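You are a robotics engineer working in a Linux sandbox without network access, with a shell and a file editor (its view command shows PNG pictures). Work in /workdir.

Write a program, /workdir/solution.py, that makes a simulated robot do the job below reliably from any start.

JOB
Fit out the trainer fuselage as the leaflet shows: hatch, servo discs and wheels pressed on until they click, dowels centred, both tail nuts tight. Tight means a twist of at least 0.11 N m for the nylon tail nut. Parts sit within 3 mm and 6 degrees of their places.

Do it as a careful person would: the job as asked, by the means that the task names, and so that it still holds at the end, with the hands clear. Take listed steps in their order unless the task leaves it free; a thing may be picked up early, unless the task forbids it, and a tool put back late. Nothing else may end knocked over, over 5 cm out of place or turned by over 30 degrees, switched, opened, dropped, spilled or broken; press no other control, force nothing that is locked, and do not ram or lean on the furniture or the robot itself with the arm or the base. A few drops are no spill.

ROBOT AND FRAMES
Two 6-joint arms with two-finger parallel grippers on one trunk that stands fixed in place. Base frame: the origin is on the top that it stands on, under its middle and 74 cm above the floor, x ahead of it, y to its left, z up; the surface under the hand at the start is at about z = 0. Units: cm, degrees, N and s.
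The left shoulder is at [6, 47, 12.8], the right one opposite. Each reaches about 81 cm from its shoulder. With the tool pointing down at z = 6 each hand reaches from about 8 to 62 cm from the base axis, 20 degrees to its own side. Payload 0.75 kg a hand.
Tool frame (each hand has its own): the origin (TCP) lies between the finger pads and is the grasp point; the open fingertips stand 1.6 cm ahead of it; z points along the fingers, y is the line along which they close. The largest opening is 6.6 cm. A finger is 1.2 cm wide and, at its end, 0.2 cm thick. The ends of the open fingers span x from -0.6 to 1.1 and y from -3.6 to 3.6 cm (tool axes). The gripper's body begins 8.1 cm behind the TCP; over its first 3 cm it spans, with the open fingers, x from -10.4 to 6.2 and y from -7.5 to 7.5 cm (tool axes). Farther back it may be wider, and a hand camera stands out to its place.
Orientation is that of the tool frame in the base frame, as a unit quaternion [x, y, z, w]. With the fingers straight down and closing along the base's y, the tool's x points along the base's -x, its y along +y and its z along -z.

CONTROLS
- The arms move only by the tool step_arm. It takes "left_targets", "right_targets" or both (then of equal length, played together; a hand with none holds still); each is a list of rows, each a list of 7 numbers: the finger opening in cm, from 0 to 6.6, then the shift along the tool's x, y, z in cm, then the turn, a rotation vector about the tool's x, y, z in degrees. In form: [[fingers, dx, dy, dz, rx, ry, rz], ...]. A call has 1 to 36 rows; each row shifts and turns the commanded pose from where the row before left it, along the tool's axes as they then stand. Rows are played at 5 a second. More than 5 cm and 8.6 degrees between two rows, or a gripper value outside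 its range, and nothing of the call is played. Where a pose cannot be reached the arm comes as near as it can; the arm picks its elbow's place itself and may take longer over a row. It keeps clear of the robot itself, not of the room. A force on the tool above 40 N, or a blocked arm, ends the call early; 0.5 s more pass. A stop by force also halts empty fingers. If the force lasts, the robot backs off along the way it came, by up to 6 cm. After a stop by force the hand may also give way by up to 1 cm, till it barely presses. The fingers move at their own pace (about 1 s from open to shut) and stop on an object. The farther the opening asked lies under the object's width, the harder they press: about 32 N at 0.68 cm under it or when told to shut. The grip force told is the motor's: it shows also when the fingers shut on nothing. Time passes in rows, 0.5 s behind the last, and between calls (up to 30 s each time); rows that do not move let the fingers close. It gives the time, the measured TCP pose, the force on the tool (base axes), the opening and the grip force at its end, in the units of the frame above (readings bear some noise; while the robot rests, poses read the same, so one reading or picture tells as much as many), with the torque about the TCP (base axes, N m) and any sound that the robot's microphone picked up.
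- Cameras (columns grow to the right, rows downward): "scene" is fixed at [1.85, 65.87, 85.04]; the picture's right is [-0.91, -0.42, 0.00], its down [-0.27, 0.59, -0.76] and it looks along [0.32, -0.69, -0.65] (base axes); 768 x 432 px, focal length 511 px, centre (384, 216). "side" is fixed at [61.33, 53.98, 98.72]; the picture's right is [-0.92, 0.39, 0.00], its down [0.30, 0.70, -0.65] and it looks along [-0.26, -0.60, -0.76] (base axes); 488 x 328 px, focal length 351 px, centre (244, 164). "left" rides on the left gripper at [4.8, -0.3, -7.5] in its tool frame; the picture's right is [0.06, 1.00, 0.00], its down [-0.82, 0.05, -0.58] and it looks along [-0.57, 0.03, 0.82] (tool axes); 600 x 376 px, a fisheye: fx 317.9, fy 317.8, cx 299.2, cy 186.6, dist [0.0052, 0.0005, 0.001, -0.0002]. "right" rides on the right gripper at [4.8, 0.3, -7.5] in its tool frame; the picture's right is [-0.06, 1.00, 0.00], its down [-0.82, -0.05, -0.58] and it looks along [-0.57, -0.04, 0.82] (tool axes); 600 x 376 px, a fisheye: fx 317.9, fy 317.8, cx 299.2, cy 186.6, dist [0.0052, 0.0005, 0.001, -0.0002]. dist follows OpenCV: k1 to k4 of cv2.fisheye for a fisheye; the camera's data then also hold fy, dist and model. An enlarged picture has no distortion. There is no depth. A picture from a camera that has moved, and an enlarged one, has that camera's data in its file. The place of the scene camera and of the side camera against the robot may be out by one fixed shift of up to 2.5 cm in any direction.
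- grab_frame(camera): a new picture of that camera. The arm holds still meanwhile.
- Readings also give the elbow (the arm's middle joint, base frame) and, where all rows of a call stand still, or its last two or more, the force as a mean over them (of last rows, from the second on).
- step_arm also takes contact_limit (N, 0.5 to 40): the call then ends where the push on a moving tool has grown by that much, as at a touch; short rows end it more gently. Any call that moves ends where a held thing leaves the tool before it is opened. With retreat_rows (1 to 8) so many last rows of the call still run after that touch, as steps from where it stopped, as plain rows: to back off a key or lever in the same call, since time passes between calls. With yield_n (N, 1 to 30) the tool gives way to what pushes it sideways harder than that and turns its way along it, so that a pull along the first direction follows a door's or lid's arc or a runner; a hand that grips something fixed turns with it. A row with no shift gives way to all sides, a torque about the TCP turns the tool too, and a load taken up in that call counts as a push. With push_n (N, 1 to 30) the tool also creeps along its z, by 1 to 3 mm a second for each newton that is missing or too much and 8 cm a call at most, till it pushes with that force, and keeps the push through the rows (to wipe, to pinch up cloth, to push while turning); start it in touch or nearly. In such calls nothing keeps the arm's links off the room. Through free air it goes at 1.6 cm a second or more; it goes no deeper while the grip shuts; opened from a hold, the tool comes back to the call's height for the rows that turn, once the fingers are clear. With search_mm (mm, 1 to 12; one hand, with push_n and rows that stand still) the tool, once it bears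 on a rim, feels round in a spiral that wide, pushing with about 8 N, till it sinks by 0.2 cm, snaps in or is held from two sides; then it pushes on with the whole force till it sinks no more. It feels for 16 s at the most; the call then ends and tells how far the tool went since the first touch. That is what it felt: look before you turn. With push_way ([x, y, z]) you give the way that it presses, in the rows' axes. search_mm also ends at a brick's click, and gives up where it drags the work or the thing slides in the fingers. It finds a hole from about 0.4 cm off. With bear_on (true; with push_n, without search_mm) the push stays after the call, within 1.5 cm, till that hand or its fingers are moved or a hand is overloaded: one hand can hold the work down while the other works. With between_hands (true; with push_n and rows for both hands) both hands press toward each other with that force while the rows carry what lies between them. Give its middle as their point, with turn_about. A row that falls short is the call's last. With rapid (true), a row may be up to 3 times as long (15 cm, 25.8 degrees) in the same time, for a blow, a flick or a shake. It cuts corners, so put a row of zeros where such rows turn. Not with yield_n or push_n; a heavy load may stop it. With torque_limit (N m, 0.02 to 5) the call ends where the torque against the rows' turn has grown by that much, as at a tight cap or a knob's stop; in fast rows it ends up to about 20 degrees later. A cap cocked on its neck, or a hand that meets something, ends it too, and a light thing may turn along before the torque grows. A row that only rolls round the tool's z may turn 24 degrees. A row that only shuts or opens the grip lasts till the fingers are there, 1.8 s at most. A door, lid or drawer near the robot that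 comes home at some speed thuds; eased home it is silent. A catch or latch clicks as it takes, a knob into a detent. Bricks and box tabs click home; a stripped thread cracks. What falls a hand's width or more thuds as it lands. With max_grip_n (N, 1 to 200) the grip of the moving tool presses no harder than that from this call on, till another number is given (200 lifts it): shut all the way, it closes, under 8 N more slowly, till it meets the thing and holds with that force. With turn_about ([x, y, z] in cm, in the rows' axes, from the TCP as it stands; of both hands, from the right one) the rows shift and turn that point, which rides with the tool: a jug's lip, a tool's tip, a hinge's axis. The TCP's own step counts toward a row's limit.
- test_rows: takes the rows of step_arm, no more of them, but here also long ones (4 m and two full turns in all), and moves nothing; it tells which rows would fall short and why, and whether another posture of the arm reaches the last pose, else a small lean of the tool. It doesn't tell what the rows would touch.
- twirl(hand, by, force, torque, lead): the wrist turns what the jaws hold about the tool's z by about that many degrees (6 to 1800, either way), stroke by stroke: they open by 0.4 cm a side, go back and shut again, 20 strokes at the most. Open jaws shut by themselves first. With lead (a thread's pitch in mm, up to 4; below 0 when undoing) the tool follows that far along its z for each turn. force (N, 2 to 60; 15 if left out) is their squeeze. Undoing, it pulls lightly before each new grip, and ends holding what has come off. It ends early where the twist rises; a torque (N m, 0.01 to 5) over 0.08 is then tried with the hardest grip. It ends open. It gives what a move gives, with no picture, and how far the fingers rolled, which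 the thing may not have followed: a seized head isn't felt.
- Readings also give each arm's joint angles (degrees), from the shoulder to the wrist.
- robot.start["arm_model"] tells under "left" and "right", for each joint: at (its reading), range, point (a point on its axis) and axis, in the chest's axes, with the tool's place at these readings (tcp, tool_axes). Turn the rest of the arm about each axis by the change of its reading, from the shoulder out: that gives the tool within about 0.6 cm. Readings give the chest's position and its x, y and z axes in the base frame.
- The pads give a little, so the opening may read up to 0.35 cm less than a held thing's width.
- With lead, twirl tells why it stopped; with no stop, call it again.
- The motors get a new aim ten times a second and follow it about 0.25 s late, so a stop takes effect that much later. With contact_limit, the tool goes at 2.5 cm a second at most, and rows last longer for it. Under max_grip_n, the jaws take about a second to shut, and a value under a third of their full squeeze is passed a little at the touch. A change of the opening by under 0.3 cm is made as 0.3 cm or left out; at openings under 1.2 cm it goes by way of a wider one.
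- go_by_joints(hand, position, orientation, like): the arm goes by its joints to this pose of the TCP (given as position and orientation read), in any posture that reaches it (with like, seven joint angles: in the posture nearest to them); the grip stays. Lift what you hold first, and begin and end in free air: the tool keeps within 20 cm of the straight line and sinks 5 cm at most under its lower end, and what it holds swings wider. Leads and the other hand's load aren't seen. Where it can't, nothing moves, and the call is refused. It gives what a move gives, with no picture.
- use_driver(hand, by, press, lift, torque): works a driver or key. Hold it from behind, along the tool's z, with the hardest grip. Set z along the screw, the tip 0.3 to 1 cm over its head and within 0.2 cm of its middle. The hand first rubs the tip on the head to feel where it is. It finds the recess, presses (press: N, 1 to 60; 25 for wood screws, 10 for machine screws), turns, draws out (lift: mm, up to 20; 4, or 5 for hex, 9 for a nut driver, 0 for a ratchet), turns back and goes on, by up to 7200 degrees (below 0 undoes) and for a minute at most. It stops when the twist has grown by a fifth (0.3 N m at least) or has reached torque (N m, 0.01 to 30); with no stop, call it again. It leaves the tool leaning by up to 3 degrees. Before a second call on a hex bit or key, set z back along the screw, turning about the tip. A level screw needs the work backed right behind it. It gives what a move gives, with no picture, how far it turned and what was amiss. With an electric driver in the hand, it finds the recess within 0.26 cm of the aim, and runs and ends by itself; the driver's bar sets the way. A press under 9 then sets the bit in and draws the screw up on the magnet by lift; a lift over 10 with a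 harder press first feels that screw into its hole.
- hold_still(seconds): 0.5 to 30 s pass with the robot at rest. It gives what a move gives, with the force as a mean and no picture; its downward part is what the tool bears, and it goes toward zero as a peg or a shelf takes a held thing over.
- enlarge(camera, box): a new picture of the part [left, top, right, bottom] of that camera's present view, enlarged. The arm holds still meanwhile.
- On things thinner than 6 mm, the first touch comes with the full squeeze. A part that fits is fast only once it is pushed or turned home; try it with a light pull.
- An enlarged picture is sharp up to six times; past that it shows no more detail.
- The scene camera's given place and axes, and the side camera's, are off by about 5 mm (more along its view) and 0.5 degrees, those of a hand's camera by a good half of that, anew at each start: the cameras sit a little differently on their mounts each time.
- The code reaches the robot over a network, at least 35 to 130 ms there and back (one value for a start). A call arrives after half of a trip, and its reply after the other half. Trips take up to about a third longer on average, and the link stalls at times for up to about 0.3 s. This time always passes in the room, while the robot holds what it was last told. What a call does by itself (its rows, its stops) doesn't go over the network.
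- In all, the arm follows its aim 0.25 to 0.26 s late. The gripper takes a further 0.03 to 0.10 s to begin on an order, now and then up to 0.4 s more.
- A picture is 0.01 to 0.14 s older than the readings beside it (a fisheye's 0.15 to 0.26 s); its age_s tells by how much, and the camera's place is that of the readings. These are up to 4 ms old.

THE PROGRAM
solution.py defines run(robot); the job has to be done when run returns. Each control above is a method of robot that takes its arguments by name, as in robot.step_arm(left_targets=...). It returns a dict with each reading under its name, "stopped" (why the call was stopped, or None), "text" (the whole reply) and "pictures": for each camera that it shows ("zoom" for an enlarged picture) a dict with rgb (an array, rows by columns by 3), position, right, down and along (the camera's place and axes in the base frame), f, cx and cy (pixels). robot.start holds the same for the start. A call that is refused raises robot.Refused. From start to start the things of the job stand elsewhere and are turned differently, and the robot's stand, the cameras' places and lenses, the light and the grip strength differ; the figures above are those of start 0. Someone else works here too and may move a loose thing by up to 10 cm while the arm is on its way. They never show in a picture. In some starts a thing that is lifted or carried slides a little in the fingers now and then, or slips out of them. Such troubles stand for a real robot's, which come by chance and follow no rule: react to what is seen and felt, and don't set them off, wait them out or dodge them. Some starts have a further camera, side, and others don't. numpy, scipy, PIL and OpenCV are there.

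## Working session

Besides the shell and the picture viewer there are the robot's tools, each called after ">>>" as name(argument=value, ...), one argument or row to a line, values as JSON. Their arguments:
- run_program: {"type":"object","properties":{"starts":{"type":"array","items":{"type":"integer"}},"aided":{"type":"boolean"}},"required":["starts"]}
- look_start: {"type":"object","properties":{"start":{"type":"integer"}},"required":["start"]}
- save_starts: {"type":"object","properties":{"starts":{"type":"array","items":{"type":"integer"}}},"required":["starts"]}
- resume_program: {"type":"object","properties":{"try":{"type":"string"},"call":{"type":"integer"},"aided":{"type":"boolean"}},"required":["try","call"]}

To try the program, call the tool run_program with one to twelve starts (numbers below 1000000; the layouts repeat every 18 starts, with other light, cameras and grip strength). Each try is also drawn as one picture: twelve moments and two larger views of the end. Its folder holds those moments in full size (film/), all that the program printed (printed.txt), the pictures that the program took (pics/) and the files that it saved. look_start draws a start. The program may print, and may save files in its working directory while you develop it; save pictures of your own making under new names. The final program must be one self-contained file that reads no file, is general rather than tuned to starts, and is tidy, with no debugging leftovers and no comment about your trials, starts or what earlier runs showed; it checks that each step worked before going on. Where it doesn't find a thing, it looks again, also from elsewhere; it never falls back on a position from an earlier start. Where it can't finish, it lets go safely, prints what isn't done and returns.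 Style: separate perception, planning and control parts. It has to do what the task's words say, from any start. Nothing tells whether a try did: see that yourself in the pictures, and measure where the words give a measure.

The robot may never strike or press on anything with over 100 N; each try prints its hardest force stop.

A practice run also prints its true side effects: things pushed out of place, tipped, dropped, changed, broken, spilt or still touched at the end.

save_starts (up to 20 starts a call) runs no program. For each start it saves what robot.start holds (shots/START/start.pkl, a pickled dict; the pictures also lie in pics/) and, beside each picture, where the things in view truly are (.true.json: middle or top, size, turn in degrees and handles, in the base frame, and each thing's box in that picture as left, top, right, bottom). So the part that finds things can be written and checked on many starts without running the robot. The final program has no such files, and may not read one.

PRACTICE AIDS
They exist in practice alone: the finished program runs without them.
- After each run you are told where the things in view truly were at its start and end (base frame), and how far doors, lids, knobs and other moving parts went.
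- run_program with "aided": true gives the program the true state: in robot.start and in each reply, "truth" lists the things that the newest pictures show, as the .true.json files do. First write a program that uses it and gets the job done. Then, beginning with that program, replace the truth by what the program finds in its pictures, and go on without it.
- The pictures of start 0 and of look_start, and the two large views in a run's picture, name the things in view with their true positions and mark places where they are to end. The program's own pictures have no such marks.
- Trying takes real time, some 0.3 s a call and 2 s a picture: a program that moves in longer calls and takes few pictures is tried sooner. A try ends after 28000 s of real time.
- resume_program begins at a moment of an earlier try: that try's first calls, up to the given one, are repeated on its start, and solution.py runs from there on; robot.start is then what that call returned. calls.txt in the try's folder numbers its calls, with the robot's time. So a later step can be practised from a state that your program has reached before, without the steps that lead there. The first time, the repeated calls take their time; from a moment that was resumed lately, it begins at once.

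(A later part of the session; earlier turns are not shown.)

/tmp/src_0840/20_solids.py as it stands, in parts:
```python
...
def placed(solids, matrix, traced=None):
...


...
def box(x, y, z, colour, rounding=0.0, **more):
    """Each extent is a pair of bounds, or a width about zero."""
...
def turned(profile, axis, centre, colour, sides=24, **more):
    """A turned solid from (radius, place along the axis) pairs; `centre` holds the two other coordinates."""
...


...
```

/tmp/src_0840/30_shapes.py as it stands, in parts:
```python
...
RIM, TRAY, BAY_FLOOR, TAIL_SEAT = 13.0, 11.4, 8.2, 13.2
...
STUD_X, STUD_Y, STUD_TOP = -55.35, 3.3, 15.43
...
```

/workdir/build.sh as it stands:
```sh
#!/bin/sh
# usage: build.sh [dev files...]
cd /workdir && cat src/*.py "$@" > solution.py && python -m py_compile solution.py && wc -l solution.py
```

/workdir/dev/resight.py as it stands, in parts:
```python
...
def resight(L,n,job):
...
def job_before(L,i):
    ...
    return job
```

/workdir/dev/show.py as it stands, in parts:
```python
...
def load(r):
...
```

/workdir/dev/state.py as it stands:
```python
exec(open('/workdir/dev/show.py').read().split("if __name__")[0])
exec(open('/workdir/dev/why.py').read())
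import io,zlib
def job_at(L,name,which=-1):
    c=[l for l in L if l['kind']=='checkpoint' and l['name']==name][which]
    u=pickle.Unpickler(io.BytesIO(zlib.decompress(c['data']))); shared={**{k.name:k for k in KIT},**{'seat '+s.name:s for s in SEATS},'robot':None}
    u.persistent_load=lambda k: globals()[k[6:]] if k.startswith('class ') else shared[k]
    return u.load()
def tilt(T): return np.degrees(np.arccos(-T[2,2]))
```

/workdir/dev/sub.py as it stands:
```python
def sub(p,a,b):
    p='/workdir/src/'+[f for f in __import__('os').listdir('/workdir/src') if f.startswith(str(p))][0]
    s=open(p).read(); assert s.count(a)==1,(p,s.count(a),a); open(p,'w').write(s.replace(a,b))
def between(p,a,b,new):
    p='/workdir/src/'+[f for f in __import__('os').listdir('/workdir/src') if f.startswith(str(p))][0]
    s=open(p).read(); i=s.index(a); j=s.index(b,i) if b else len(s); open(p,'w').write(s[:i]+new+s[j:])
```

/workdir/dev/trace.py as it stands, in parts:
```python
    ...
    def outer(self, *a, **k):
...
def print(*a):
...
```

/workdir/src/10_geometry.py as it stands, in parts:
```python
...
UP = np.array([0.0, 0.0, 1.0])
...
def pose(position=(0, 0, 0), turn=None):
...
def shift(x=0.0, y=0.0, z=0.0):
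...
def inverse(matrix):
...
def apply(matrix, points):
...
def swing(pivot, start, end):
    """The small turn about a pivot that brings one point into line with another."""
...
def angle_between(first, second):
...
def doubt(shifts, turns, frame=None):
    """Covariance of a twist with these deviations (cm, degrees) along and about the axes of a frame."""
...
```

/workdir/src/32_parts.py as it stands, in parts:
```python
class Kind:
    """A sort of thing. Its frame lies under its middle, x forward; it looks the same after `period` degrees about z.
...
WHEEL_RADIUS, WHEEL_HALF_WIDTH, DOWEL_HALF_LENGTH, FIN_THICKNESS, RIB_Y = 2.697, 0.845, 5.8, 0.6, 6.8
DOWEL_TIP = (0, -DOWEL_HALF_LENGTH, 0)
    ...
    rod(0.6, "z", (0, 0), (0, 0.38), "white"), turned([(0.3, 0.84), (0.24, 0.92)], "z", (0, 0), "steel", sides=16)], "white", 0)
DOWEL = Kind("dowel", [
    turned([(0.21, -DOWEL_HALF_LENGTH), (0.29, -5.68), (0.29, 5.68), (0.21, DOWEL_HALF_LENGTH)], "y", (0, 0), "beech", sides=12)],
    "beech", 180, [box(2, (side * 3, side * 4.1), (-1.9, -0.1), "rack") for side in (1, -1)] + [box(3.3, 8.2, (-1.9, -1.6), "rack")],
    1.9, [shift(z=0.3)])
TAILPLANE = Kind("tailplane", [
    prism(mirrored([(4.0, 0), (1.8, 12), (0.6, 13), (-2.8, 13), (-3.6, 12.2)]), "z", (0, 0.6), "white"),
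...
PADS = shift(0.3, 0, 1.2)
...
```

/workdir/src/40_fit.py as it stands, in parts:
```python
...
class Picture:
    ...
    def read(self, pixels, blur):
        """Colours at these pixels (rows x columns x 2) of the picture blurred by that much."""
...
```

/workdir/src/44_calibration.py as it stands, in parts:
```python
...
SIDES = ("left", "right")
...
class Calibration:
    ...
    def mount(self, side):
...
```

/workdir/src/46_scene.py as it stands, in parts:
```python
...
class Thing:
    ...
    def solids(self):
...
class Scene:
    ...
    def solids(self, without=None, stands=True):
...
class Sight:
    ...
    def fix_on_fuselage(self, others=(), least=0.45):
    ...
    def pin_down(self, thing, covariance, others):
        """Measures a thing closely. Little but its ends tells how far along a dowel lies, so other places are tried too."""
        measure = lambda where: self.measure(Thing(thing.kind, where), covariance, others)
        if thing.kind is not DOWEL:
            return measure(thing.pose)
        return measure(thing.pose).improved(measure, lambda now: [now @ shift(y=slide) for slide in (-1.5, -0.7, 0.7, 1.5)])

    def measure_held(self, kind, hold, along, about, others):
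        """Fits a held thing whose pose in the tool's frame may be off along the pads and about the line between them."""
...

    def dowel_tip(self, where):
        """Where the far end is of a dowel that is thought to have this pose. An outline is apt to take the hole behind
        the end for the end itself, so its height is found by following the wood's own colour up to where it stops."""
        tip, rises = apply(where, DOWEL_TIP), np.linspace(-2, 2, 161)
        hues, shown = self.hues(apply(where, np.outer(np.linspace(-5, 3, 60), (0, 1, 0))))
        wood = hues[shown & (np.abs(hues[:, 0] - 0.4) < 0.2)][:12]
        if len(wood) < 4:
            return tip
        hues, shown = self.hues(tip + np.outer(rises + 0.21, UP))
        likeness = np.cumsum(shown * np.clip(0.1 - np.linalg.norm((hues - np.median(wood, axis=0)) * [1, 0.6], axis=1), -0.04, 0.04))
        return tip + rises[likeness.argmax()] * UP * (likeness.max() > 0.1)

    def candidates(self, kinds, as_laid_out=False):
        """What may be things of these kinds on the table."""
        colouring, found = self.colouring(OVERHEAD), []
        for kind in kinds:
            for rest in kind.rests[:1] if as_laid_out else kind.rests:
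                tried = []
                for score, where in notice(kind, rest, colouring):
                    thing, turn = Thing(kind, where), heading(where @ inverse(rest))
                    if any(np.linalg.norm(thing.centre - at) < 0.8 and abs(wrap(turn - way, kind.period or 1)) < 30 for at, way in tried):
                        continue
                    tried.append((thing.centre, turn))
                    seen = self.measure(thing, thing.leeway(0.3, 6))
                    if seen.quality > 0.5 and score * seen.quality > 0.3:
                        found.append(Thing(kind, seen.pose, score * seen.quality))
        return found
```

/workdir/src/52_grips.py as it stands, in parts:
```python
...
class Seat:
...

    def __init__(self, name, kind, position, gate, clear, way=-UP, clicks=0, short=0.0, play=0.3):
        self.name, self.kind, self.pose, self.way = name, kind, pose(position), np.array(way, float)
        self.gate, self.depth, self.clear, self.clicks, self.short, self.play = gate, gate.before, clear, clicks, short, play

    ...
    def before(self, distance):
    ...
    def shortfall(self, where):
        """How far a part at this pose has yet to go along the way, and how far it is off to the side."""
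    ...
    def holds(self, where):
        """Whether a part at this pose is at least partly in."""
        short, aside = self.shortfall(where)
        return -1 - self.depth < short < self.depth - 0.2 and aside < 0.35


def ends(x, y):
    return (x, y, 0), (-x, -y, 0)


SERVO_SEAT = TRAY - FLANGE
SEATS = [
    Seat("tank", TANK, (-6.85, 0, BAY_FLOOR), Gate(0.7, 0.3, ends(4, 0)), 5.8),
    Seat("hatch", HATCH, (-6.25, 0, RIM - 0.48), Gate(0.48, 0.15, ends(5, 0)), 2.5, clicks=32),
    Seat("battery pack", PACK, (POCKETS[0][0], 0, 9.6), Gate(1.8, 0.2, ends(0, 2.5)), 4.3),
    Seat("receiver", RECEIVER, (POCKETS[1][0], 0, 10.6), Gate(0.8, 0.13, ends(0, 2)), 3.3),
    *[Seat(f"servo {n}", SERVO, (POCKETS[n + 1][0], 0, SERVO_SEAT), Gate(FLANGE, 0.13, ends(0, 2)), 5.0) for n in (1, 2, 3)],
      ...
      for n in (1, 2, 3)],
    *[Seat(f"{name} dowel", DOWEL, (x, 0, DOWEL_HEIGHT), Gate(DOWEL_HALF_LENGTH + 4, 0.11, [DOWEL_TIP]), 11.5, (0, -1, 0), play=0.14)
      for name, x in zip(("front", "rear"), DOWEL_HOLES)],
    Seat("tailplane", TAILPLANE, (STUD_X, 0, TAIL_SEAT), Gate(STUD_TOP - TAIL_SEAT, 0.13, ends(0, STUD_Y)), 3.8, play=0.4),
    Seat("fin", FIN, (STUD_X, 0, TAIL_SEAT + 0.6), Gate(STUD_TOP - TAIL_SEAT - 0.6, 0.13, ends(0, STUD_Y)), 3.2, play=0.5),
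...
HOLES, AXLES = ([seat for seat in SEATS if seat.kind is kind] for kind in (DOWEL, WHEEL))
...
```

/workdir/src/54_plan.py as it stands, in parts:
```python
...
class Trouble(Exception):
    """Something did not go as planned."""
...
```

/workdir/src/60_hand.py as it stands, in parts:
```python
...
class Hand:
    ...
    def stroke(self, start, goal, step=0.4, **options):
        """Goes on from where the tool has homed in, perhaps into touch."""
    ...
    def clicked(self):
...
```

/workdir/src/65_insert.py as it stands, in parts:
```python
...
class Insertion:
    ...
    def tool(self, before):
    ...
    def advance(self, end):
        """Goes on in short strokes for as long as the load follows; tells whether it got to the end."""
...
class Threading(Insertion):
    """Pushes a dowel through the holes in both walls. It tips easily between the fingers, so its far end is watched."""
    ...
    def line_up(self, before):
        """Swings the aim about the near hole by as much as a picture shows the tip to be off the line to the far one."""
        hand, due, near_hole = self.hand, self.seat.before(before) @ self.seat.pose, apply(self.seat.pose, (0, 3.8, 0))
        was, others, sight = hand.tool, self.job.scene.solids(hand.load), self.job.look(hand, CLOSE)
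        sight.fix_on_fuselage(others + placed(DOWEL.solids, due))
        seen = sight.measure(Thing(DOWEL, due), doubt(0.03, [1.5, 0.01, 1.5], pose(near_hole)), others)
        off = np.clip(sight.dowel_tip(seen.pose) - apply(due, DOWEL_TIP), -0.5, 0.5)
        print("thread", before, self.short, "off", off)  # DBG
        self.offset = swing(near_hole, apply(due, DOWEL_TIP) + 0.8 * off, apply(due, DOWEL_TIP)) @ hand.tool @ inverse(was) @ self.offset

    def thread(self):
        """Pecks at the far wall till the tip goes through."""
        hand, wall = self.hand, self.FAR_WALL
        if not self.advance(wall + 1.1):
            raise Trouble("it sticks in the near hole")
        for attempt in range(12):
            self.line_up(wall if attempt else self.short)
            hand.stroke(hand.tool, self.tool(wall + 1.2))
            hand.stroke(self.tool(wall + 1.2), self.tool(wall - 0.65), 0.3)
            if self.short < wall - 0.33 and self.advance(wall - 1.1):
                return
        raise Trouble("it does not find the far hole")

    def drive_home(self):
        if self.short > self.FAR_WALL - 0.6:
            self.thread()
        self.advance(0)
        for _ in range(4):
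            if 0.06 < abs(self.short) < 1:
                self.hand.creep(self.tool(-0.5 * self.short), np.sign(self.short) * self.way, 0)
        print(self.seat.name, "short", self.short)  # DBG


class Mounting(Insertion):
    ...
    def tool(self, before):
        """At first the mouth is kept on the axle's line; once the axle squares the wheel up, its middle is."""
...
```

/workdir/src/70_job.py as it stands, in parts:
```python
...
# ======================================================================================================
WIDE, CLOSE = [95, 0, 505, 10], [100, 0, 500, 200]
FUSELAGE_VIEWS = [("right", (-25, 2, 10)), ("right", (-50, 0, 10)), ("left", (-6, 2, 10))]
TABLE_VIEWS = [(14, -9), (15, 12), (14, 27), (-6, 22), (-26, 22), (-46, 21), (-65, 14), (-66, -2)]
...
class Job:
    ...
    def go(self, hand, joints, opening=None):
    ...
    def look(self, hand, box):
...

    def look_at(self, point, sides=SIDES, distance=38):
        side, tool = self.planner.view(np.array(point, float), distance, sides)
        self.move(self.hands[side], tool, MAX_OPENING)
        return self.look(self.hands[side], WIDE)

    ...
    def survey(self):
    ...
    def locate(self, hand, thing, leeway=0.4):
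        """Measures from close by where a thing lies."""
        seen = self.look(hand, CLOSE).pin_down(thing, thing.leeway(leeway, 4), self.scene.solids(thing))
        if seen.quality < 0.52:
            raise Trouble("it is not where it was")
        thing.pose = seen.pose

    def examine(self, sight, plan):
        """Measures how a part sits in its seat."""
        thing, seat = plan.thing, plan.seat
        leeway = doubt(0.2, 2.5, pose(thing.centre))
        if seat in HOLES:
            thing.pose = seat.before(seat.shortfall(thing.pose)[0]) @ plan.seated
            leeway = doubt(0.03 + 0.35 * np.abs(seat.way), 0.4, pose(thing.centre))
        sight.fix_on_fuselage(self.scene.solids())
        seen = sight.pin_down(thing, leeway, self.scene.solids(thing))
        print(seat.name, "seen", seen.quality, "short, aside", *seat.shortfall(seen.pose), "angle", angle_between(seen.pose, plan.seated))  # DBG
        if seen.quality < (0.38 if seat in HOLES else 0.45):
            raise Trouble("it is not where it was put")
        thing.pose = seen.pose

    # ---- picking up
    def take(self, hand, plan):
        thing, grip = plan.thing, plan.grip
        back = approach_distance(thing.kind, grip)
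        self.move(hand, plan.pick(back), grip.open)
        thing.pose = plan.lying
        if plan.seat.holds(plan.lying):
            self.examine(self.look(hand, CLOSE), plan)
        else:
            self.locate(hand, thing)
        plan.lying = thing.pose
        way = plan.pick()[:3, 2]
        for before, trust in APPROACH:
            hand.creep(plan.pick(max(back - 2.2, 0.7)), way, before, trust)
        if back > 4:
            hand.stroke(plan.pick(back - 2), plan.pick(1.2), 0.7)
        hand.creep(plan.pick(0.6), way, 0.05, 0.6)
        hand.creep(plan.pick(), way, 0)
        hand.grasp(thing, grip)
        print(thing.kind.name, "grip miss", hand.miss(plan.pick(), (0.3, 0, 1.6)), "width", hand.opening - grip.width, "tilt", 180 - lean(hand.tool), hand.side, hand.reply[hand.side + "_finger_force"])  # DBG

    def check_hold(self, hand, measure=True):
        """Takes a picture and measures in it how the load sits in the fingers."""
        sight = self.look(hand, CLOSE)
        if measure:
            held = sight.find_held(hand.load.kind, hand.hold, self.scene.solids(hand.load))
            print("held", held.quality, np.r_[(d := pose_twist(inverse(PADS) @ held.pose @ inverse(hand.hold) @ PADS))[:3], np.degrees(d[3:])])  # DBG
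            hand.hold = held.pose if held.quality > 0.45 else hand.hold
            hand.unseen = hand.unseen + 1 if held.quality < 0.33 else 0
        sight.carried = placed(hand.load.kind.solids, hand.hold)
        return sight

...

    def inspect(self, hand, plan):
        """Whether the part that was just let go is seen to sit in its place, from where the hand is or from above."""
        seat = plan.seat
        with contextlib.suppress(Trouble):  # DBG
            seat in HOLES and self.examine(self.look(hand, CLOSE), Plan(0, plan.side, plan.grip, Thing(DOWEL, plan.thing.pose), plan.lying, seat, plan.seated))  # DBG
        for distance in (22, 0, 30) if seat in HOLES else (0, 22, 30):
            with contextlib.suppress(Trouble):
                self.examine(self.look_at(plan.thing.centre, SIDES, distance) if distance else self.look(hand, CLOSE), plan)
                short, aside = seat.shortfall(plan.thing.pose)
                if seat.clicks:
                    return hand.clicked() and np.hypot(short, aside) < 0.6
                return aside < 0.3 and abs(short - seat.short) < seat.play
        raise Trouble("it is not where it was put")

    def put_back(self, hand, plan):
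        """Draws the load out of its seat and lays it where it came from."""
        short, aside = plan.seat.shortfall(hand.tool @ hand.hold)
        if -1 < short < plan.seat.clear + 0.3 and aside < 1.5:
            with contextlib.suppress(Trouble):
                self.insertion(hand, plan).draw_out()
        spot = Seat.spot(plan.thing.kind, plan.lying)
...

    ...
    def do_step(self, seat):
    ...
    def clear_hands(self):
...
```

```bash
cd /workdir && cat > /tmp/e.py <<'EOF'
exec(open('/workdir/dev/sub.py').read())
sub(32,'''DOWEL = Kind("dowel", [
    turned([(0.21, -DOWEL_HALF_LENGTH), (0.29, -5.68), (0.29, 5.68), (0.21, DOWEL_HALF_LENGTH)], "y", (0, 0), "beech", sides=12)],
    "beech", 180, [box(2, (side * 3, side * 4.1), (-1.9, -0.1), "rack") for side in (1, -1)] + [box(3.3, 8.2, (-1.9, -1.6), "rack")],
    1.9, [shift(z=0.3)])
''','''DOWEL_END = [(0.29, 3.7), (0.29, 5.68), (0.21, DOWEL_HALF_LENGTH)]
DOWEL = Kind("dowel", [
    turned([(radius, side * y) for radius, y in DOWEL_END[1:] for side in (1, -1)], "y", (0, 0), "beech", sides=12)],
    "beech", 180, [box(2, (side * 3, side * 4.1), (-1.9, -0.1), "rack") for side in (1, -1)] + [box(3.3, 8.2, (-1.9, -1.6), "rack")],
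    1.9, [shift(z=0.3)])
DOWEL_ENDS = Kind("ends of a dowel", [
    turned([(radius, side * y) for radius, y in DOWEL_END], "y", (0, 0), "beech", sides=12) for side in (1, -1)], "beech", 180)
''')
sub(46,'''        if thing.kind is not DOWEL:
''','''        if thing.kind not in (DOWEL, DOWEL_ENDS):
''')
between(46,'''    def dowel_tip(self, where):''','''    def candidates(''','''    def woodiness(self, where, points):
        """Above zero for those points that show the colour of a dowel with about this pose, below for those that show another."""
        hues, shown = self.hues(apply(where, np.outer(np.linspace(-5, 3, 60), (0, 1, 0))))
        wood = hues[shown & (np.abs(hues[:, 0] - 0.4) < 0.2)][:12]
        if len(wood) < 4:
            return np.zeros(len(points))
        hues, shown = self.hues(points)
        return shown * np.clip(2.5 - np.linalg.norm((hues - np.median(wood, axis=0)) * [25, 15], axis=1), -1, 1)

    def dowel_tip(self, where):
        """Where the far end is of a dowel that is thought to have this pose. An outline is apt to take the hole behind
        the end for the end itself, so its height is found by following the wood's own colour up to where it stops."""
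        tip, rises = apply(where, DOWEL_TIP), np.linspace(-2, 2, 161)
        likeness = np.cumsum(self.woodiness(where, tip + np.outer(rises + 0.21, UP)))
        return tip + rises[likeness.argmax()] * UP * (likeness.max() > 2.5)

    def lies_on_rim(self, where):
        """Whether a dowel that should have this pose passes over the far wall instead of through it."""
        return np.sum(self.woodiness(where, np.array([(where[0, 3] + x, -3.8, RIM) for x in np.linspace(-0.5, 0.5, 21)])) > 0) > 2

''')
EOF
python /tmp/e.py; grep -n "def turned" -A8 src/20_solids.py; cat > dev/t4.py <<'EOF'
exec(open('/workdir/dev/resight.py').read())
for d in sorted(sum([glob.glob(f'/workdir/runs/{a}*') for a in sys.argv[1:]],[])):
    L=pickle.load(open(d+'/log.pkl','rb')); print(d[-11:])
    for i,l in enumerate(L):
        if l['kind']=='print' and 'dowel seen' in l['text']:
            n=sum(k['kind']=='sight' for k in L[:i])-1; job=job_before(L,i); sight=resight(L,n,job)
            seat=SEATS[10 if 'front' in l['text'] else 11]
            others=[s for t in job.scene.fitted for s in t.solids()]
            sight.fix_on_fuselage(others+placed(DOWEL.solids,seat.pose))
            th=Thing(DOWEL_ENDS,seat.pose); seen=sight.pin_down(th,doubt(0.03+0.35*np.abs(seat.way),0.4,pose(th.centre)),others)
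            h,sh=sight.hues(np.array([(seat.pose[0,3]+x,-3.8,RIM) for x in np.linspace(-0.5,0.5,21)]))
            w=sight.woodiness(seat.pose,np.array([(seat.pose[0,3]+x,-3.8,RIM) for x in np.linspace(-0.5,0.5,21)]))
            old=l['text'].split()
            print(f"  s{n} {old[0][0]} {'up' if sight.opening>5 else 'cl'} old q{old[3]} {old[6]} | q{seen.quality:.2f} n{seen.count} {seat.shortfall(seen.pose)[0]:.2f} | shown {sh.sum()} red {h[sh,0].max() if sh.any() else 0:.2f} wood {np.sum(w>0)} {w.max():.1f}",flush=True)
EOF
(python dev/t4.py 034_start3[3-8] > /tmp/o1 2>&1 &) ; python dev/t4.py 034_start19 034_start31 034_start39 034_start4  2>&1 | cut -c1-200; sleep 3; cut -c1-200 /tmp/o1
```

```text
77:def turned(profile, axis, centre, colour, sides=24, **more):
78-    """A turned solid from (radius, place along the axis) pairs; `centre` holds the two other coordinates."""
79-    angles = np.arange(sides) * 2 * np.pi / sides
80-    ring = np.c_[np.cos(angles), np.sin(angles)]
81-    points = [np.insert(ring * radius + centre, "xyz".index(axis), at, axis=1) for radius, at in profile]
82-    return Solid(np.vstack(points), colour, **more)
83-
84-
85-def rod(radius, axis, centre, bounds, colour, **more):
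034_start19
  s82 f cl old q0.47 -0.17 | q0.85 n55 -0.13 | shown 21 red 0.20 wood 0 -1.0
  s83 f up old q0.42 -0.2 | q0.76 n69 -0.19 | shown 21 red 0.19 wood 0 -1.0
  s84 f cl old q0.55 -0.16 | q0.85 n51 -0.14 | shown 21 red 0.19 wood 0 -1.0
  s85 f cl old q0.65 -0.04 | q0.78 n49 0.01 | shown 21 red 0.18 wood 0 -1.0
  s86 f up old q0.41 -0.04 | q0.79 n64 -0.04 | shown 21 red 0.19 wood 0 -1.0
  s93 r cl old q0.52 -0.22 | q0.84 n51 -0.31 | shown 21 red 0.17 wood 0 -1.0
  s94 r up old q0.72 -0.4 | q0.84 n83 -0.40 | shown 21 red 0.18 wood 0 -1.0
  s95 r cl old q0.63 -0.47 | q0.53 n81 -0.45 | shown 21 red 0.09 wood 0 -1.0
  s96 r cl old q0.53 0.17 | q0.75 n73 0.21 | shown 21 red 0.18 wood 0 -1.0
  s97 r up old q0.73 0.13 | q0.89 n80 0.14 | shown 21 red 0.18 wood 0 -1.0
034_start31
  s81 f cl old q0.61 -0.03 | q0.82 n49 -0.07 | shown 21 red 0.16 wood 0 -1.0
  s82 f up old q0.56 -0.14 | q0.71 n59 -0.14 | shown 21 red 0.16 wood 0 -1.0
  s89 r cl old q0.5 -0.02 | q0.89 n59 -0.19 | shown 21 red 0.12 wood 0 -1.0
  s90 r up old q0.7 -0.28 | q0.74 n82 -0.28 | shown 21 red 0.12 wood 0 -1.0
  s91 r cl old q0.71 -0.34 | q0.59 n80 -0.34 | shown 21 red 0.10 wood 0 -1.0
  s92 r cl old q0.53 0.19 | q0.77 n76 0.21 | shown 21 red 0.12 wood 0 -1.0
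  s93 r up old q0.71 0.14 | q0.77 n81 0.15 | shown 21 red 0.12 wood 0 -1.0
  s94 r cl old q0.55 0.23 | q0.78 n74 0.25 | shown 21 red 0.12 wood 0 -1.0
  s95 r cl old q0.46 0.05 | q0.84 n57 -0.01 | shown 21 red 0.12 wood 0 -1.0
  s96 r up old q0.71 -0.06 | q0.85 n70 -0.06 | shown 21 red 0.12 wood 0 -1.0
034_start39
  s77 f cl old q0.44 -0.16 | q0.83 n52 -0.11 | shown 21 red 0.21 wood 0 -1.0
  s78 f up old q0.58 -0.17 | q0.73 n60 -0.18 | shown 21 red 0.22 wood 0 -1.0
  s79 f cl old q0.49 -0.13 | q0.80 n50 -0.10 | shown 21 red 0.21 wood 0 -1.0
  s80 f cl old q0.56 -0.02 | q0.78 n48 0.01 | shown 21 red 0.21 wood 0 -1.0
  s81 f up old q0.61 -0.07 | q0.76 n63 -0.07 | shown 21 red 0.22 wood 0 -1.0
  s88 r cl old q0.54 -0.15 | q0.86 n58 -0.14 | shown 21 red 0.18 wood 0 -1.0
  s89 r up old q0.68 -0.22 | q0.73 n79 -0.24 | shown 21 red 0.17 wood 0 -1.0
  s90 r cl old q0.69 -0.27 | q0.65 n75 -0.25 | shown 21 red 0.17 wood 0 -1.0
  s91 r cl old q0.68 0.13 | q0.74 n75 0.17 | shown 21 red 0.18 wood 0 -1.0
  s92 r up old q0.7 0.1 | q0.81 n79 0.09 | shown 21 red 0.17 wood 0 -1.0
034_start40
  s79 f cl old q0.52 -0.03 | q0.78 n53 0.04 | shown 21 red 0.17 wood 0 -1.0
  s80 f up old q0.46 -0.06 | q0.77 n70 -0.06 | shown 21 red 0.18 wood 0 -1.0
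  s87 r cl old q0.56 -0.34 | q0.85 n52 -0.30 | shown 21 red 0.15 wood 0 -1.0
  s88 r up old q0.71 -0.35 | q0.83 n86 -0.35 | shown 21 red 0.16 wood 0 -1.0
  s89 r cl old q0.53 -0.28 | q0.84 n55 -0.25 | shown 21 red 0.17 wood 0 -1.0
  s90 r cl old q0.64 -0.07 | q0.84 n51 -0.04 | shown 21 red 0.16 wood 0 -1.0
  s91 r up old q0.71 -0.15 | q0.86 n83 -0.13 | shown 21 red 0.17 wood 0 -1.0
  s92 r cl old q0.58 -0.05 | q0.85 n53 -0.03 | shown 21 red 0.17 wood 0 -1.0
  s93 r cl old q0.54 -0.06 | q0.83 n51 -0.05 | shown 21 red 0.18 wood 0 -1.0
  s94 r up old q0.71 -0.17 | q0.85 n83 -0.16 | shown 21 red 0.17 wood 0 -1.0
  s95 r cl old q0.57 -0.08 | q0.82 n51 -0.07 | shown 21 red 0.17 wood 0 -1.0
  s96 r cl old q0.67 0.06 | q0.77 n63 0.10 | shown 21 red 0.17 wood 0 -1.0
  s97 r up old q0.7 0.01 | q0.93 n73 0.02 | shown 21 red 0.17 wood 0 -1.0
034_start41
  s81 f cl old q0.65 -0.12 | q0.82 n48 -0.09 | shown 21 red 0.14 wood 0 -1.0
  s82 f up old q0.4 -0.17 | q0.75 n63 -0.18 | shown 21 red 0.14 wood 0 -1.0
  s83 f cl old q0.58 -0.11 | q0.83 n47 -0.08 | shown 21 red 0.14 wood 0 -1.0
  s84 f cl old q0.56 -0.07 | q0.79 n50 -0.03 | shown 21 red 0.14 wood 0 -1.0
  s85 f up old q0.47 -0.1 | q0.71 n64 -0.11 | shown 21 red 0.14 wood 0 -1.0
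  s98 r cl old q0.37 -0.0 | q0.86 n57 -0.15 | shown 21 red 0.14 wood 0 -1.0
  s99 r up old q0.7 -0.24 | q0.72 n73 -0.24 | shown 21 red 0.13 wood 0 -1.0
  s100 r cl old q0.69 -0.32 | q0.58 n78 -0.32 | shown 21 red 0.06 wood 0 -1.0
  s101 r cl old q0.6 0.15 | q0.76 n73 0.19 | shown 21 red 0.14 wood 0 -1.0
  s102 r up old q0.71 0.11 | q0.74 n78 0.10 | shown 21 red 0.12 wood 0 -1.0
034_start33
  s78 f cl old q0.57 -0.15 | q0.78 n51 -0.10 | shown 21 red 0.17 wood 0 -1.0
  s79 f up old q0.32 -0.14 | q0.69 n69 -0.15 | shown 21 red 0.18 wood 0 -1.0
  s80 f up old q0.34 -0.14 | q0.69 n71 -0.14 | shown 21 red 0.18 wood 0 -1.0
  s81 f up old q0.34 -0.13 | q0.72 n49 -0.14 | shown 21 red 0.17 wood 0 -1.0
  s82 f up old q0.36 -0.14 | q0.67 n51 -0.14 | shown 21 red 0.17 wood 0 -1.0
  s83 f up old q0.32 -0.16 | q0.66 n66 -0.16 | shown 21 red 0.18 wood 0 -1.0
  s84 f up old q0.33 -0.13 | q0.65 n66 -0.15 | shown 21 red 0.19 wood 0 -1.0
  s85 f up old q0.35 -0.12 | q0.72 n47 -0.14 | shown 21 red 0.17 wood 0 -1.0
034_start34
034_start35
  s84 f cl old q0.58 -0.16 | q0.82 n52 -0.11 | shown 21 red 0.15 wood 0 -1.0
  s85 f up old q0.34 -0.2 | q0.70 n62 -0.20 | shown 21 red 0.14 wood 0 -1.0
  s86 f up old q0.34 -0.21 | q0.71 n67 -0.21 | shown 21 red 0.14 wood 0 -1.0
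  s87 f up old q0.35 -0.17 | q0.66 n48 -0.16 | shown 21 red 0.13 wood 0 -1.0
  s88 f up old q0.32 -0.16 | q0.64 n46 -0.17 | shown 21 red 0.13 wood 0 -1.0
  s89 f up old q0.36 -0.2 | q0.75 n62 -0.20 | shown 21 red 0.14 wood 0 -1.0
  s90 f up old q0.35 -0.2 | q0.72 n68 -0.20 | shown 21 red 0.14 wood 0 -1.0
  s91 f up old q0.34 -0.19 | q0.64 n47 -0.20 | shown 21 red 0.13 wood 0 -1.0
  s127 f cl old q0.41 -0.19 | q0.84 n50 -0.29 | shown 21 red 0.14 wood 0 -1.0
  s128 f up old q0.35 -0.35 | q0.69 n69 -0.33 | shown 21 red 0.14 wood 0 -1.0
  s129 f up old q0.35 -0.34 | q0.69 n69 -0.34 | shown 21 red 0.14 wood 0 -1.0
  s130 f up old q0.34 -0.33 | q0.66 n47 -0.33 | shown 21 red 0.13 wood 0 -1.0
  s131 f up old q0.4 -0.31 | q0.71 n47 -0.34 | shown 21 red 0.13 wood 0 -1.0
  s132 f up old q0.35 -0.35 | q0.68 n67 -0.34 | shown 21 red 0.14 wood 0 -1.0
  s133 f up old q0.34 -0.33 | q0.65 n71 -0.32 | shown 21 red 0.14 wood 0 -1.0
  s134 f up old q0.35 -0.32 | q0.64 n49 -0.31 | shown 21 red 0.13 wood 0 -1.0
034_start36
  s80 f cl old q0.66 0.05 | q0.83 n55 0.03 | shown 21 red 0.16 wood 0 -1.0
  s81 f up old q0.42 -0.06 | q0.75 n68 -0.06 | shown 21 red 0.16 wood 0 -1.0
  s88 r cl old q0.46 -0.2 | q0.85 n55 -0.21 | shown 21 red 0.14 wood 0 -1.0
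  s89 r up old q0.68 -0.29 | q0.85 n85 -0.28 | shown 21 red 0.15 wood 0 -1.0
  s90 r cl old q0.55 -0.21 | q0.83 n52 -0.20 | shown 21 red 0.15 wood 0 -1.0
  s91 r cl old q0.52 0.01 | q0.84 n52 0.03 | shown 21 red 0.15 wood 0 -1.0
  s92 r up old q0.7 -0.07 | q0.93 n73 -0.06 | shown 21 red 0.15 wood 0 -1.0
034_start37
  s78 f cl old q0.59 -0.25 | q0.84 n52 -0.23 | shown 21 red 0.17 wood 0 -1.0
  s79 f up old q0.44 -0.3 | q0.74 n69 -0.30 | shown 21 red 0.16 wood 0 -1.0
  s80 f cl old q0.54 -0.26 | q0.83 n54 -0.23 | shown 21 red 0.16 wood 0 -1.0
  s81 f cl old q0.55 0.08 | q0.76 n57 0.07 | shown 21 red 0.16 wood 0 -1.0
  s82 f up old q0.43 -0.02 | q0.80 n67 -0.02 | shown 21 red 0.16 wood 0 -1.0
  s91 r cl old q0.59 -0.38 | q0.85 n50 -0.35 | shown 21 red 0.15 wood 0 -1.0
  s92 r up old q0.72 -0.43 | q0.84 n86 -0.42 | shown 21 red 0.15 wood 0 -1.0
  s93 r cl old q0.63 -0.49 | q0.54 n80 -0.49 | shown 21 red 0.09 wood 0 -1.0
  s94 r cl old q0.61 0.13 | q0.77 n74 0.18 | shown 21 red 0.16 wood 0 -1.0
  s95 r up old q0.73 0.08 | q0.94 n71 0.10 | shown 21 red 0.15 wood 0 -1.0
034_start38
  s75 f cl old q0.54 0.01 | q0.75 n48 0.03 | shown 21 red 0.12 wood 0 -1.0
  s76 f up old q0.55 0.01 | q0.68 n62 0.00 | shown 21 red 0.12 wood 0 -1.0
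  s91 r cl old q0.74 0.16 | q0.64 n82 0.19 | shown 21 red 0.26 wood 12 1.0
  s92 r up old q0.61 -0.09 | q0.91 n70 -0.10 | shown 21 red 0.27 wood 12 1.0
```

```bash
cd /workdir && cat > dev/t5.py <<'EOF'
exec(open('/workdir/dev/resight.py').read())
def kind(r,ch,sides): return Kind("dowel",[turned([(a,s*y) for a,y in ((r,5.8-ch),(r-ch*0.7,5.8)) for s in (1,-1)],"y",(0,0),"beech",sides=sides)],"beech",180)
V=[(0.29,.12,12),(0.3,.12,16),(0.3,.06,16),(0.31,.12,16),(0.32,.12,16)]; K=[kind(*v) for v in V]; R=[]
for d in sorted(glob.glob('/workdir/runs/034*')):
    L=pickle.load(open(d+'/log.pkl','rb'))
    for i,l in enumerate(L):
        if l['kind']=='print' and 'dowel grip miss' in l['text']:
            f=next(((j,k) for j,k in enumerate(L[i:i+8],i) if k['kind']=='fit' and 'measure_held' in k['by']),None)
            if not f: continue
            j,k=f; job=job_before(L,i); sight=resight(L,k['sight'],job); hold=job.calibration.mount(sight.side)@k['guess']
            row=[]
            for kk in K:
                h=hold
                for _ in range(2): r=sight.measure_held(kk,h,0.15,2.5,job.scene.stands); h=r.pose
                dd=inverse(hold)@h; sgn=np.sign((inverse(hold)@PADS)[1,3]); p=np.array([0,5.2*sgn,0])
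                row.append([r.quality,(apply(dd,p)-p)[1]*sgn,(apply(h,p)-apply(hold,p))[2]])
            R.append(row); print(d[-7:],l['text'].split('tilt')[1][:5],np.array(row).ravel())
print(V); print(np.mean(R,0)); print(np.std(R,0))
EOF
python dev/t5.py
```

```text
start19  19.7 [ 0.75  0.02 -0.04  0.73 -0.22  0.25  0.72 -0.13  0.08  0.74 -0.44  0.54  0.74 -0.58  0.68]
start19  19.5 [ 0.81 -0.   -0.07  0.78 -0.21  0.17  0.77 -0.19  0.09  0.79 -0.46  0.49  0.76 -0.39  0.38]
start31  19.7 [ 0.86 -0.25  0.3   0.85 -0.49  0.58  0.81 -0.37  0.39  0.85 -0.72  0.87  0.76 -0.64  0.75]
start31  9.82 [ 0.76  0.12 -0.21  0.77 -0.09  0.1   0.74 -0.09  0.02  0.77 -0.28  0.37  0.75 -0.47  0.66]
start33  20.1 [ 0.83 -0.28  0.26  0.83 -0.53  0.57  0.76 -0.4   0.35  0.78 -0.61  0.67  0.74 -0.58  0.63]
start33  29.6 [ 0.77 -0.09  0.04  0.81 -0.39  0.37  0.69 -0.16  0.07  0.83 -0.73  0.75  0.8  -0.88  0.9 ]
start35  20.0 [ 0.83  0.01 -0.04  0.85 -0.21  0.22  0.83 -0.12  0.04  0.85 -0.42  0.48  0.82 -0.31  0.34]
start35  30.0 [ 0.78 -0.22  0.25  0.77 -0.53  0.58  0.71 -0.38  0.37  0.78 -0.78  0.85  0.71 -0.79  0.85]
start35  20.1 [ 0.82 -0.04  0.03  0.83 -0.28  0.3   0.81 -0.22  0.17  0.81 -0.27  0.28  0.78 -0.31  0.34]
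start36  20.0 [ 0.59 -0.17  0.2   0.55 -0.01 -0.01  0.58 -0.12  0.08  0.65 -0.32  0.38  0.64 -0.51  0.62]
start36  19.9 [ 0.75 -0.13  0.11  0.81 -0.35  0.39  0.76 -0.3   0.27  0.75 -0.41  0.47  0.77 -0.58  0.67]
start37  19.8 [ 0.77 -0.1   0.06  0.74 -0.32  0.33  0.72 -0.25  0.19  0.76 -0.56  0.62  0.7  -0.48  0.51]
start37  19.8 [ 0.79 -0.14  0.14  0.78 -0.39  0.44  0.74 -0.3   0.28  0.77 -0.57  0.67  0.74 -0.51  0.58]
start38  19.9 [ 0.82 -0.32  0.33  0.82 -0.58  0.64  0.79 -0.46  0.43  0.81 -0.72  0.82  0.76 -0.75  0.85]
start38  10.0 [ 0.76  0.07 -0.1   0.75 -0.13  0.21  0.74 -0.13  0.15  0.75 -0.33  0.5   0.75 -0.5   0.74]
start39  19.8 [ 0.82 -0.05  0.02  0.79 -0.29  0.32  0.78 -0.21  0.17  0.8  -0.53  0.62  0.74 -0.37  0.41]
start39  10.0 [ 0.81  0.08 -0.2   0.83 -0.11  0.09  0.8  -0.09  0.02  0.81 -0.29  0.38  0.81 -0.23  0.31]
start40  20.1 [ 0.72 -0.08  0.01  0.69 -0.27  0.26  0.68 -0.14  0.03  0.72 -0.49  0.54  0.7  -0.6   0.67]
start40  19.7 [ 0.63 -0.07  0.05  0.67 -0.31  0.33  0.65 -0.21  0.16  0.67 -0.55  0.62  0.69 -0.71  0.82]
start41  20.1 [ 0.72 -0.09  0.05  0.7  -0.34  0.34  0.69 -0.24  0.15  0.71 -0.5   0.52  0.7  -0.67  0.72]
start41  19.7 [ 0.75 -0.16  0.1   0.73 -0.41  0.4   0.7  -0.29  0.19  0.71 -0.59  0.6   0.7  -0.78  0.84]
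[(0.29, 0.12, 12), (0.3, 0.12, 16), (0.3, 0.06, 16), (0.31, 0.12, 16), (0.32, 0.12, 16)]
[[ 0.77 -0.09  0.06]
 [ 0.77 -0.31  0.33]
 [ 0.74 -0.23  0.18]
 [ 0.77 -0.5   0.57]
 [ 0.74 -0.55  0.63]]
[[0.06 0.11 0.15]
 [0.07 0.15 0.17]
 [0.06 0.11 0.12]
 [0.05 0.15 0.16]
 [0.04 0.17 0.18]]
```

```bash
cd /workdir && cat > /tmp/e.py <<'EOF'
exec(open('/workdir/dev/sub.py').read())
sub(70,'''WIDE, CLOSE = [95, 0, 505, 10], [100, 0, 500, 200]
''','''WIDE, CLOSE, AHEAD = [95, 0, 505, 10], [100, 0, 500, 200], [100, 90, 500, 290]
''')
sub(70,'''    def look_at(self, point''','''    def close_up(self, hand, kind):
        """A picture of a part in or just before the fingers; a dowel reaches far ahead of them."""
        return self.look(hand, AHEAD if kind is DOWEL else CLOSE)

    def look_at(self, point''')
sub(70,'''seen = self.look(hand, CLOSE).pin_down(thing,''','''seen = self.close_up(hand, thing.kind).pin_down(thing,''')
sub(70,'''            self.examine(self.look(hand, CLOSE), plan)
        else:''','''            self.examine(self.close_up(hand, thing.kind), plan)
        else:''')
sub(70,'''        sight = self.look(hand, CLOSE)
        if measure:''','''        sight = self.close_up(hand, hand.load.kind)
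        if measure:''')
between(70,'''        thing, seat = plan.thing, plan.seat
        leeway = doubt(0.2, 2.5''','''    # ---- picking up''','''        thing, seat = plan.thing, plan.seat
        shown, leeway = thing, doubt(0.2, 2.5, pose(thing.centre))
        if seat in HOLES:
            thing.pose = seat.before(seat.shortfall(thing.pose)[0]) @ plan.seated
            shown, leeway = Thing(DOWEL_ENDS, thing.pose), doubt(0.03 + 0.35 * np.abs(seat.way), 0.4, pose(thing.centre))
        sight.fix_on_fuselage(self.scene.solids())
        seen = sight.pin_down(shown, leeway, self.scene.solids(thing))
        print(seat.name, "seen", seen.quality, "short, aside", *seat.shortfall(seen.pose), "angle", angle_between(seen.pose, plan.seated))  # DBG
        if seen.quality < 0.42:
            raise Trouble("it is not where it was put")
        thing.pose = seen.pose

''')
between(70,'''    def inspect(self, hand, plan):''','''    def put_back(''','''    def inspect(self, hand, plan):
        """Whether the part that was just let go is seen to sit in its place, from where the hand is or else from above.
        A dowel is judged from above, where both its ends show."""
        seat, verdicts = plan.seat, []
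        for distance in (22, 30) if seat in HOLES else (0, 22, 30):
            with contextlib.suppress(Trouble):
                sight = self.look_at(plan.thing.centre, SIDES, distance) if distance else self.look(hand, CLOSE)
                self.examine(sight, plan)
                if seat in HOLES:
                    return seat.is_filled_by(plan.thing.pose) and not sight.lies_on_rim(plan.thing.pose)
                if seat.clicks and not hand.clicked():
                    return False
                verdicts.append(seat.is_filled_by(plan.thing.pose))
                if verdicts[-1]:
                    break
        if not verdicts:
            raise Trouble("it is not where it was put")
        return verdicts[-1]

''')
sub(52,'''        return -1 - self.depth < short < self.depth - 0.2 and aside < 0.35
''','''        return -1 - self.depth < short < self.depth - 0.2 and aside < 0.35

    def is_filled_by(self, where):
        """Whether a part that is seen at this pose is where it is to be let go. Only a dowel has no stop to keep it from going too far."""
        short, aside = self.shortfall(where)
        return aside < (0.5 if self.clicks else 0.3) and -(self.play if self.kind is DOWEL else 0.6) < short - self.short < self.play
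''')
sub(52,'''clicks=0, short=0.0, play=0.3):''','''clicks=0, short=0.0, play=0.45):''')
sub(52,'''(0, -1, 0), play=0.14)''','''(0, -1, 0), play=0.19)''')
sub(52,''' 3.8, play=0.4),''',''' 3.8),''')
sub(65,'''self.job.look(hand, CLOSE)
        sight.fix_on_fuselage(others''','''self.job.look(hand, AHEAD)
        sight.fix_on_fuselage(others''')
between(65,'''    def thread(self):''','''        self.advance(0)
''','''    def is_through(self):
        if self.short > self.FAR_WALL - 0.6:
            return False
        sight, due = self.job.look(self.hand, AHEAD), self.seat.before(self.short) @ self.seat.pose
        sight.fix_on_fuselage(self.job.scene.solids(self.hand.load) + placed(DOWEL.solids, due))
        print("on rim", sight.lies_on_rim(due))  # DBG
        return not sight.lies_on_rim(due)

    def thread(self):
        """Pecks at the far wall till the tip goes through."""
        hand, wall = self.hand, self.FAR_WALL
        if not self.advance(wall + 1.1):
            raise Trouble("it sticks in the near hole")
        for attempt in range(12):
            if self.is_through():
                return
            if self.short < wall - 0.6:
                hand.stroke(self.tool(self.short), self.tool(wall + 0.8))
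            self.line_up(wall if attempt and self.short < wall + 0.5 else self.short)
            hand.stroke(hand.tool, self.tool(wall + 1.2))
            hand.stroke(self.tool(wall + 1.2), self.tool(wall - 0.65), 0.3)
            if self.short < wall - 0.33:
                self.advance(wall - 1.1)
        raise Trouble("it does not find the far hole")

    def drive_home(self):
        self.thread()
''')
EOF
python /tmp/e.py; cat dev/x5.py; grep -n "play" src/52_grips.py src/70_job.py src/65_insert.py
```

```text
TIME_LIMIT = 900
_line_up = Threading.line_up
def _lu(self, before):
    _line_up(self, before)
    if before != self.FAR_WALL and self.seat is SEATS[11]:
        a = RANDOM.uniform(0, 6.28); tip = apply(self.seat.before(self.FAR_WALL) @ self.seat.pose, DOWEL_TIP)
        self.offset = swing(apply(self.seat.pose, (0, 3.8, 0)), tip, tip + 0.45 * np.array([np.cos(a), 0, np.sin(a)])) @ self.offset
        print("misaim", np.cos(a), np.sin(a))
Threading.line_up = _lu
def experiment(robot):
    job = Job(robot); job.survey()
    for i in (10, 11):
        try: job.do_step(SEATS[i]); print(SEATS[i].name, "done at", job.hands["left"].reply["t"], job.hands["right"].reply["t"])
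        except Trouble as e: print(SEATS[i].name, "FAILED", e); break
    job.clear_hands()
src/52_grips.py:90:    pressed, with up to `clicks` newtons, till it clicks. It is let go `short` of its place, give or take `play`."""
src/52_grips.py:92:    def __init__(self, name, kind, position, gate, clear, way=-UP, clicks=0, short=0.0, play=0.45):
src/52_grips.py:94:        self.gate, self.depth, self.clear, self.clicks, self.short, self.play = gate, gate.before, clear, clicks, short, play
src/52_grips.py:119:        return aside < (0.5 if self.clicks else 0.3) and -(self.play if self.kind is DOWEL else 0.6) < short - self.short < self.play
src/52_grips.py:135:    *[Seat(f"{name} dowel", DOWEL, (x, 0, DOWEL_HEIGHT), Gate(DOWEL_HALF_LENGTH + 4, 0.11, [DOWEL_TIP]), 11.5, (0, -1, 0), play=0.19)
src/52_grips.py:138:    Seat("fin", FIN, (STUD_X, 0, TAIL_SEAT + 0.6), Gate(STUD_TOP - TAIL_SEAT - 0.6, 0.13, ends(0, STUD_Y)), 3.2, play=0.5),
```

```bash
cd /workdir && cat > /tmp/e.py <<'EOF'
exec(open('/workdir/dev/sub.py').read())
sub(52,'''clicks=0, short=0.0, play=0.45):''','''clicks=0, short=0.0, play=0.3):''')
sub(52,'''self.gate, self.depth, self.clear, self.clicks, self.short, self.play = gate, gate.before, clear, clicks, short, play''',
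'''self.gate, self.depth, self.clear, self.clicks = gate, gate.before, clear, clicks
        self.short, self.play = short, 0.5 if clicks else play''')
sub(52,'''return aside < (0.5 if self.clicks else 0.3) and''','''return aside < max(self.play, 0.3) and''')
sub(52,'''ends(0, STUD_Y)), 3.8),''','''ends(0, STUD_Y)), 3.8, play=0.4),''')
EOF
python /tmp/e.py; cat > dev/x5.py <<'EOF'
TIME_LIMIT = 1000
_line_up = Threading.line_up
ONCE = []
def _lu(self, before):
    _line_up(self, before)
    if not ONCE and self.seat is SEATS[11] and self.job.calibration.state[0] > 41.5:
        ONCE.append(1); tip = apply(self.seat.before(self.FAR_WALL) @ self.seat.pose, DOWEL_TIP)
        self.offset = swing(apply(self.seat.pose, (0, 3.8, 0)), tip, tip + 1.4 * UP) @ self.offset
        print("misaim up")
Threading.line_up = _lu
def experiment(robot):
    job = Job(robot); job.survey()
    for i in (10, 11):
        try: job.do_step(SEATS[i]); print(SEATS[i].name, "done at", job.hands["left"].reply["t"], job.hands["right"].reply["t"])
        except Trouble as e: print(SEATS[i].name, "FAILED", e); break
    job.clear_hands()
EOF
./build.sh dev/trace.py dev/x5.py
```

```text
2598 solution.py
```

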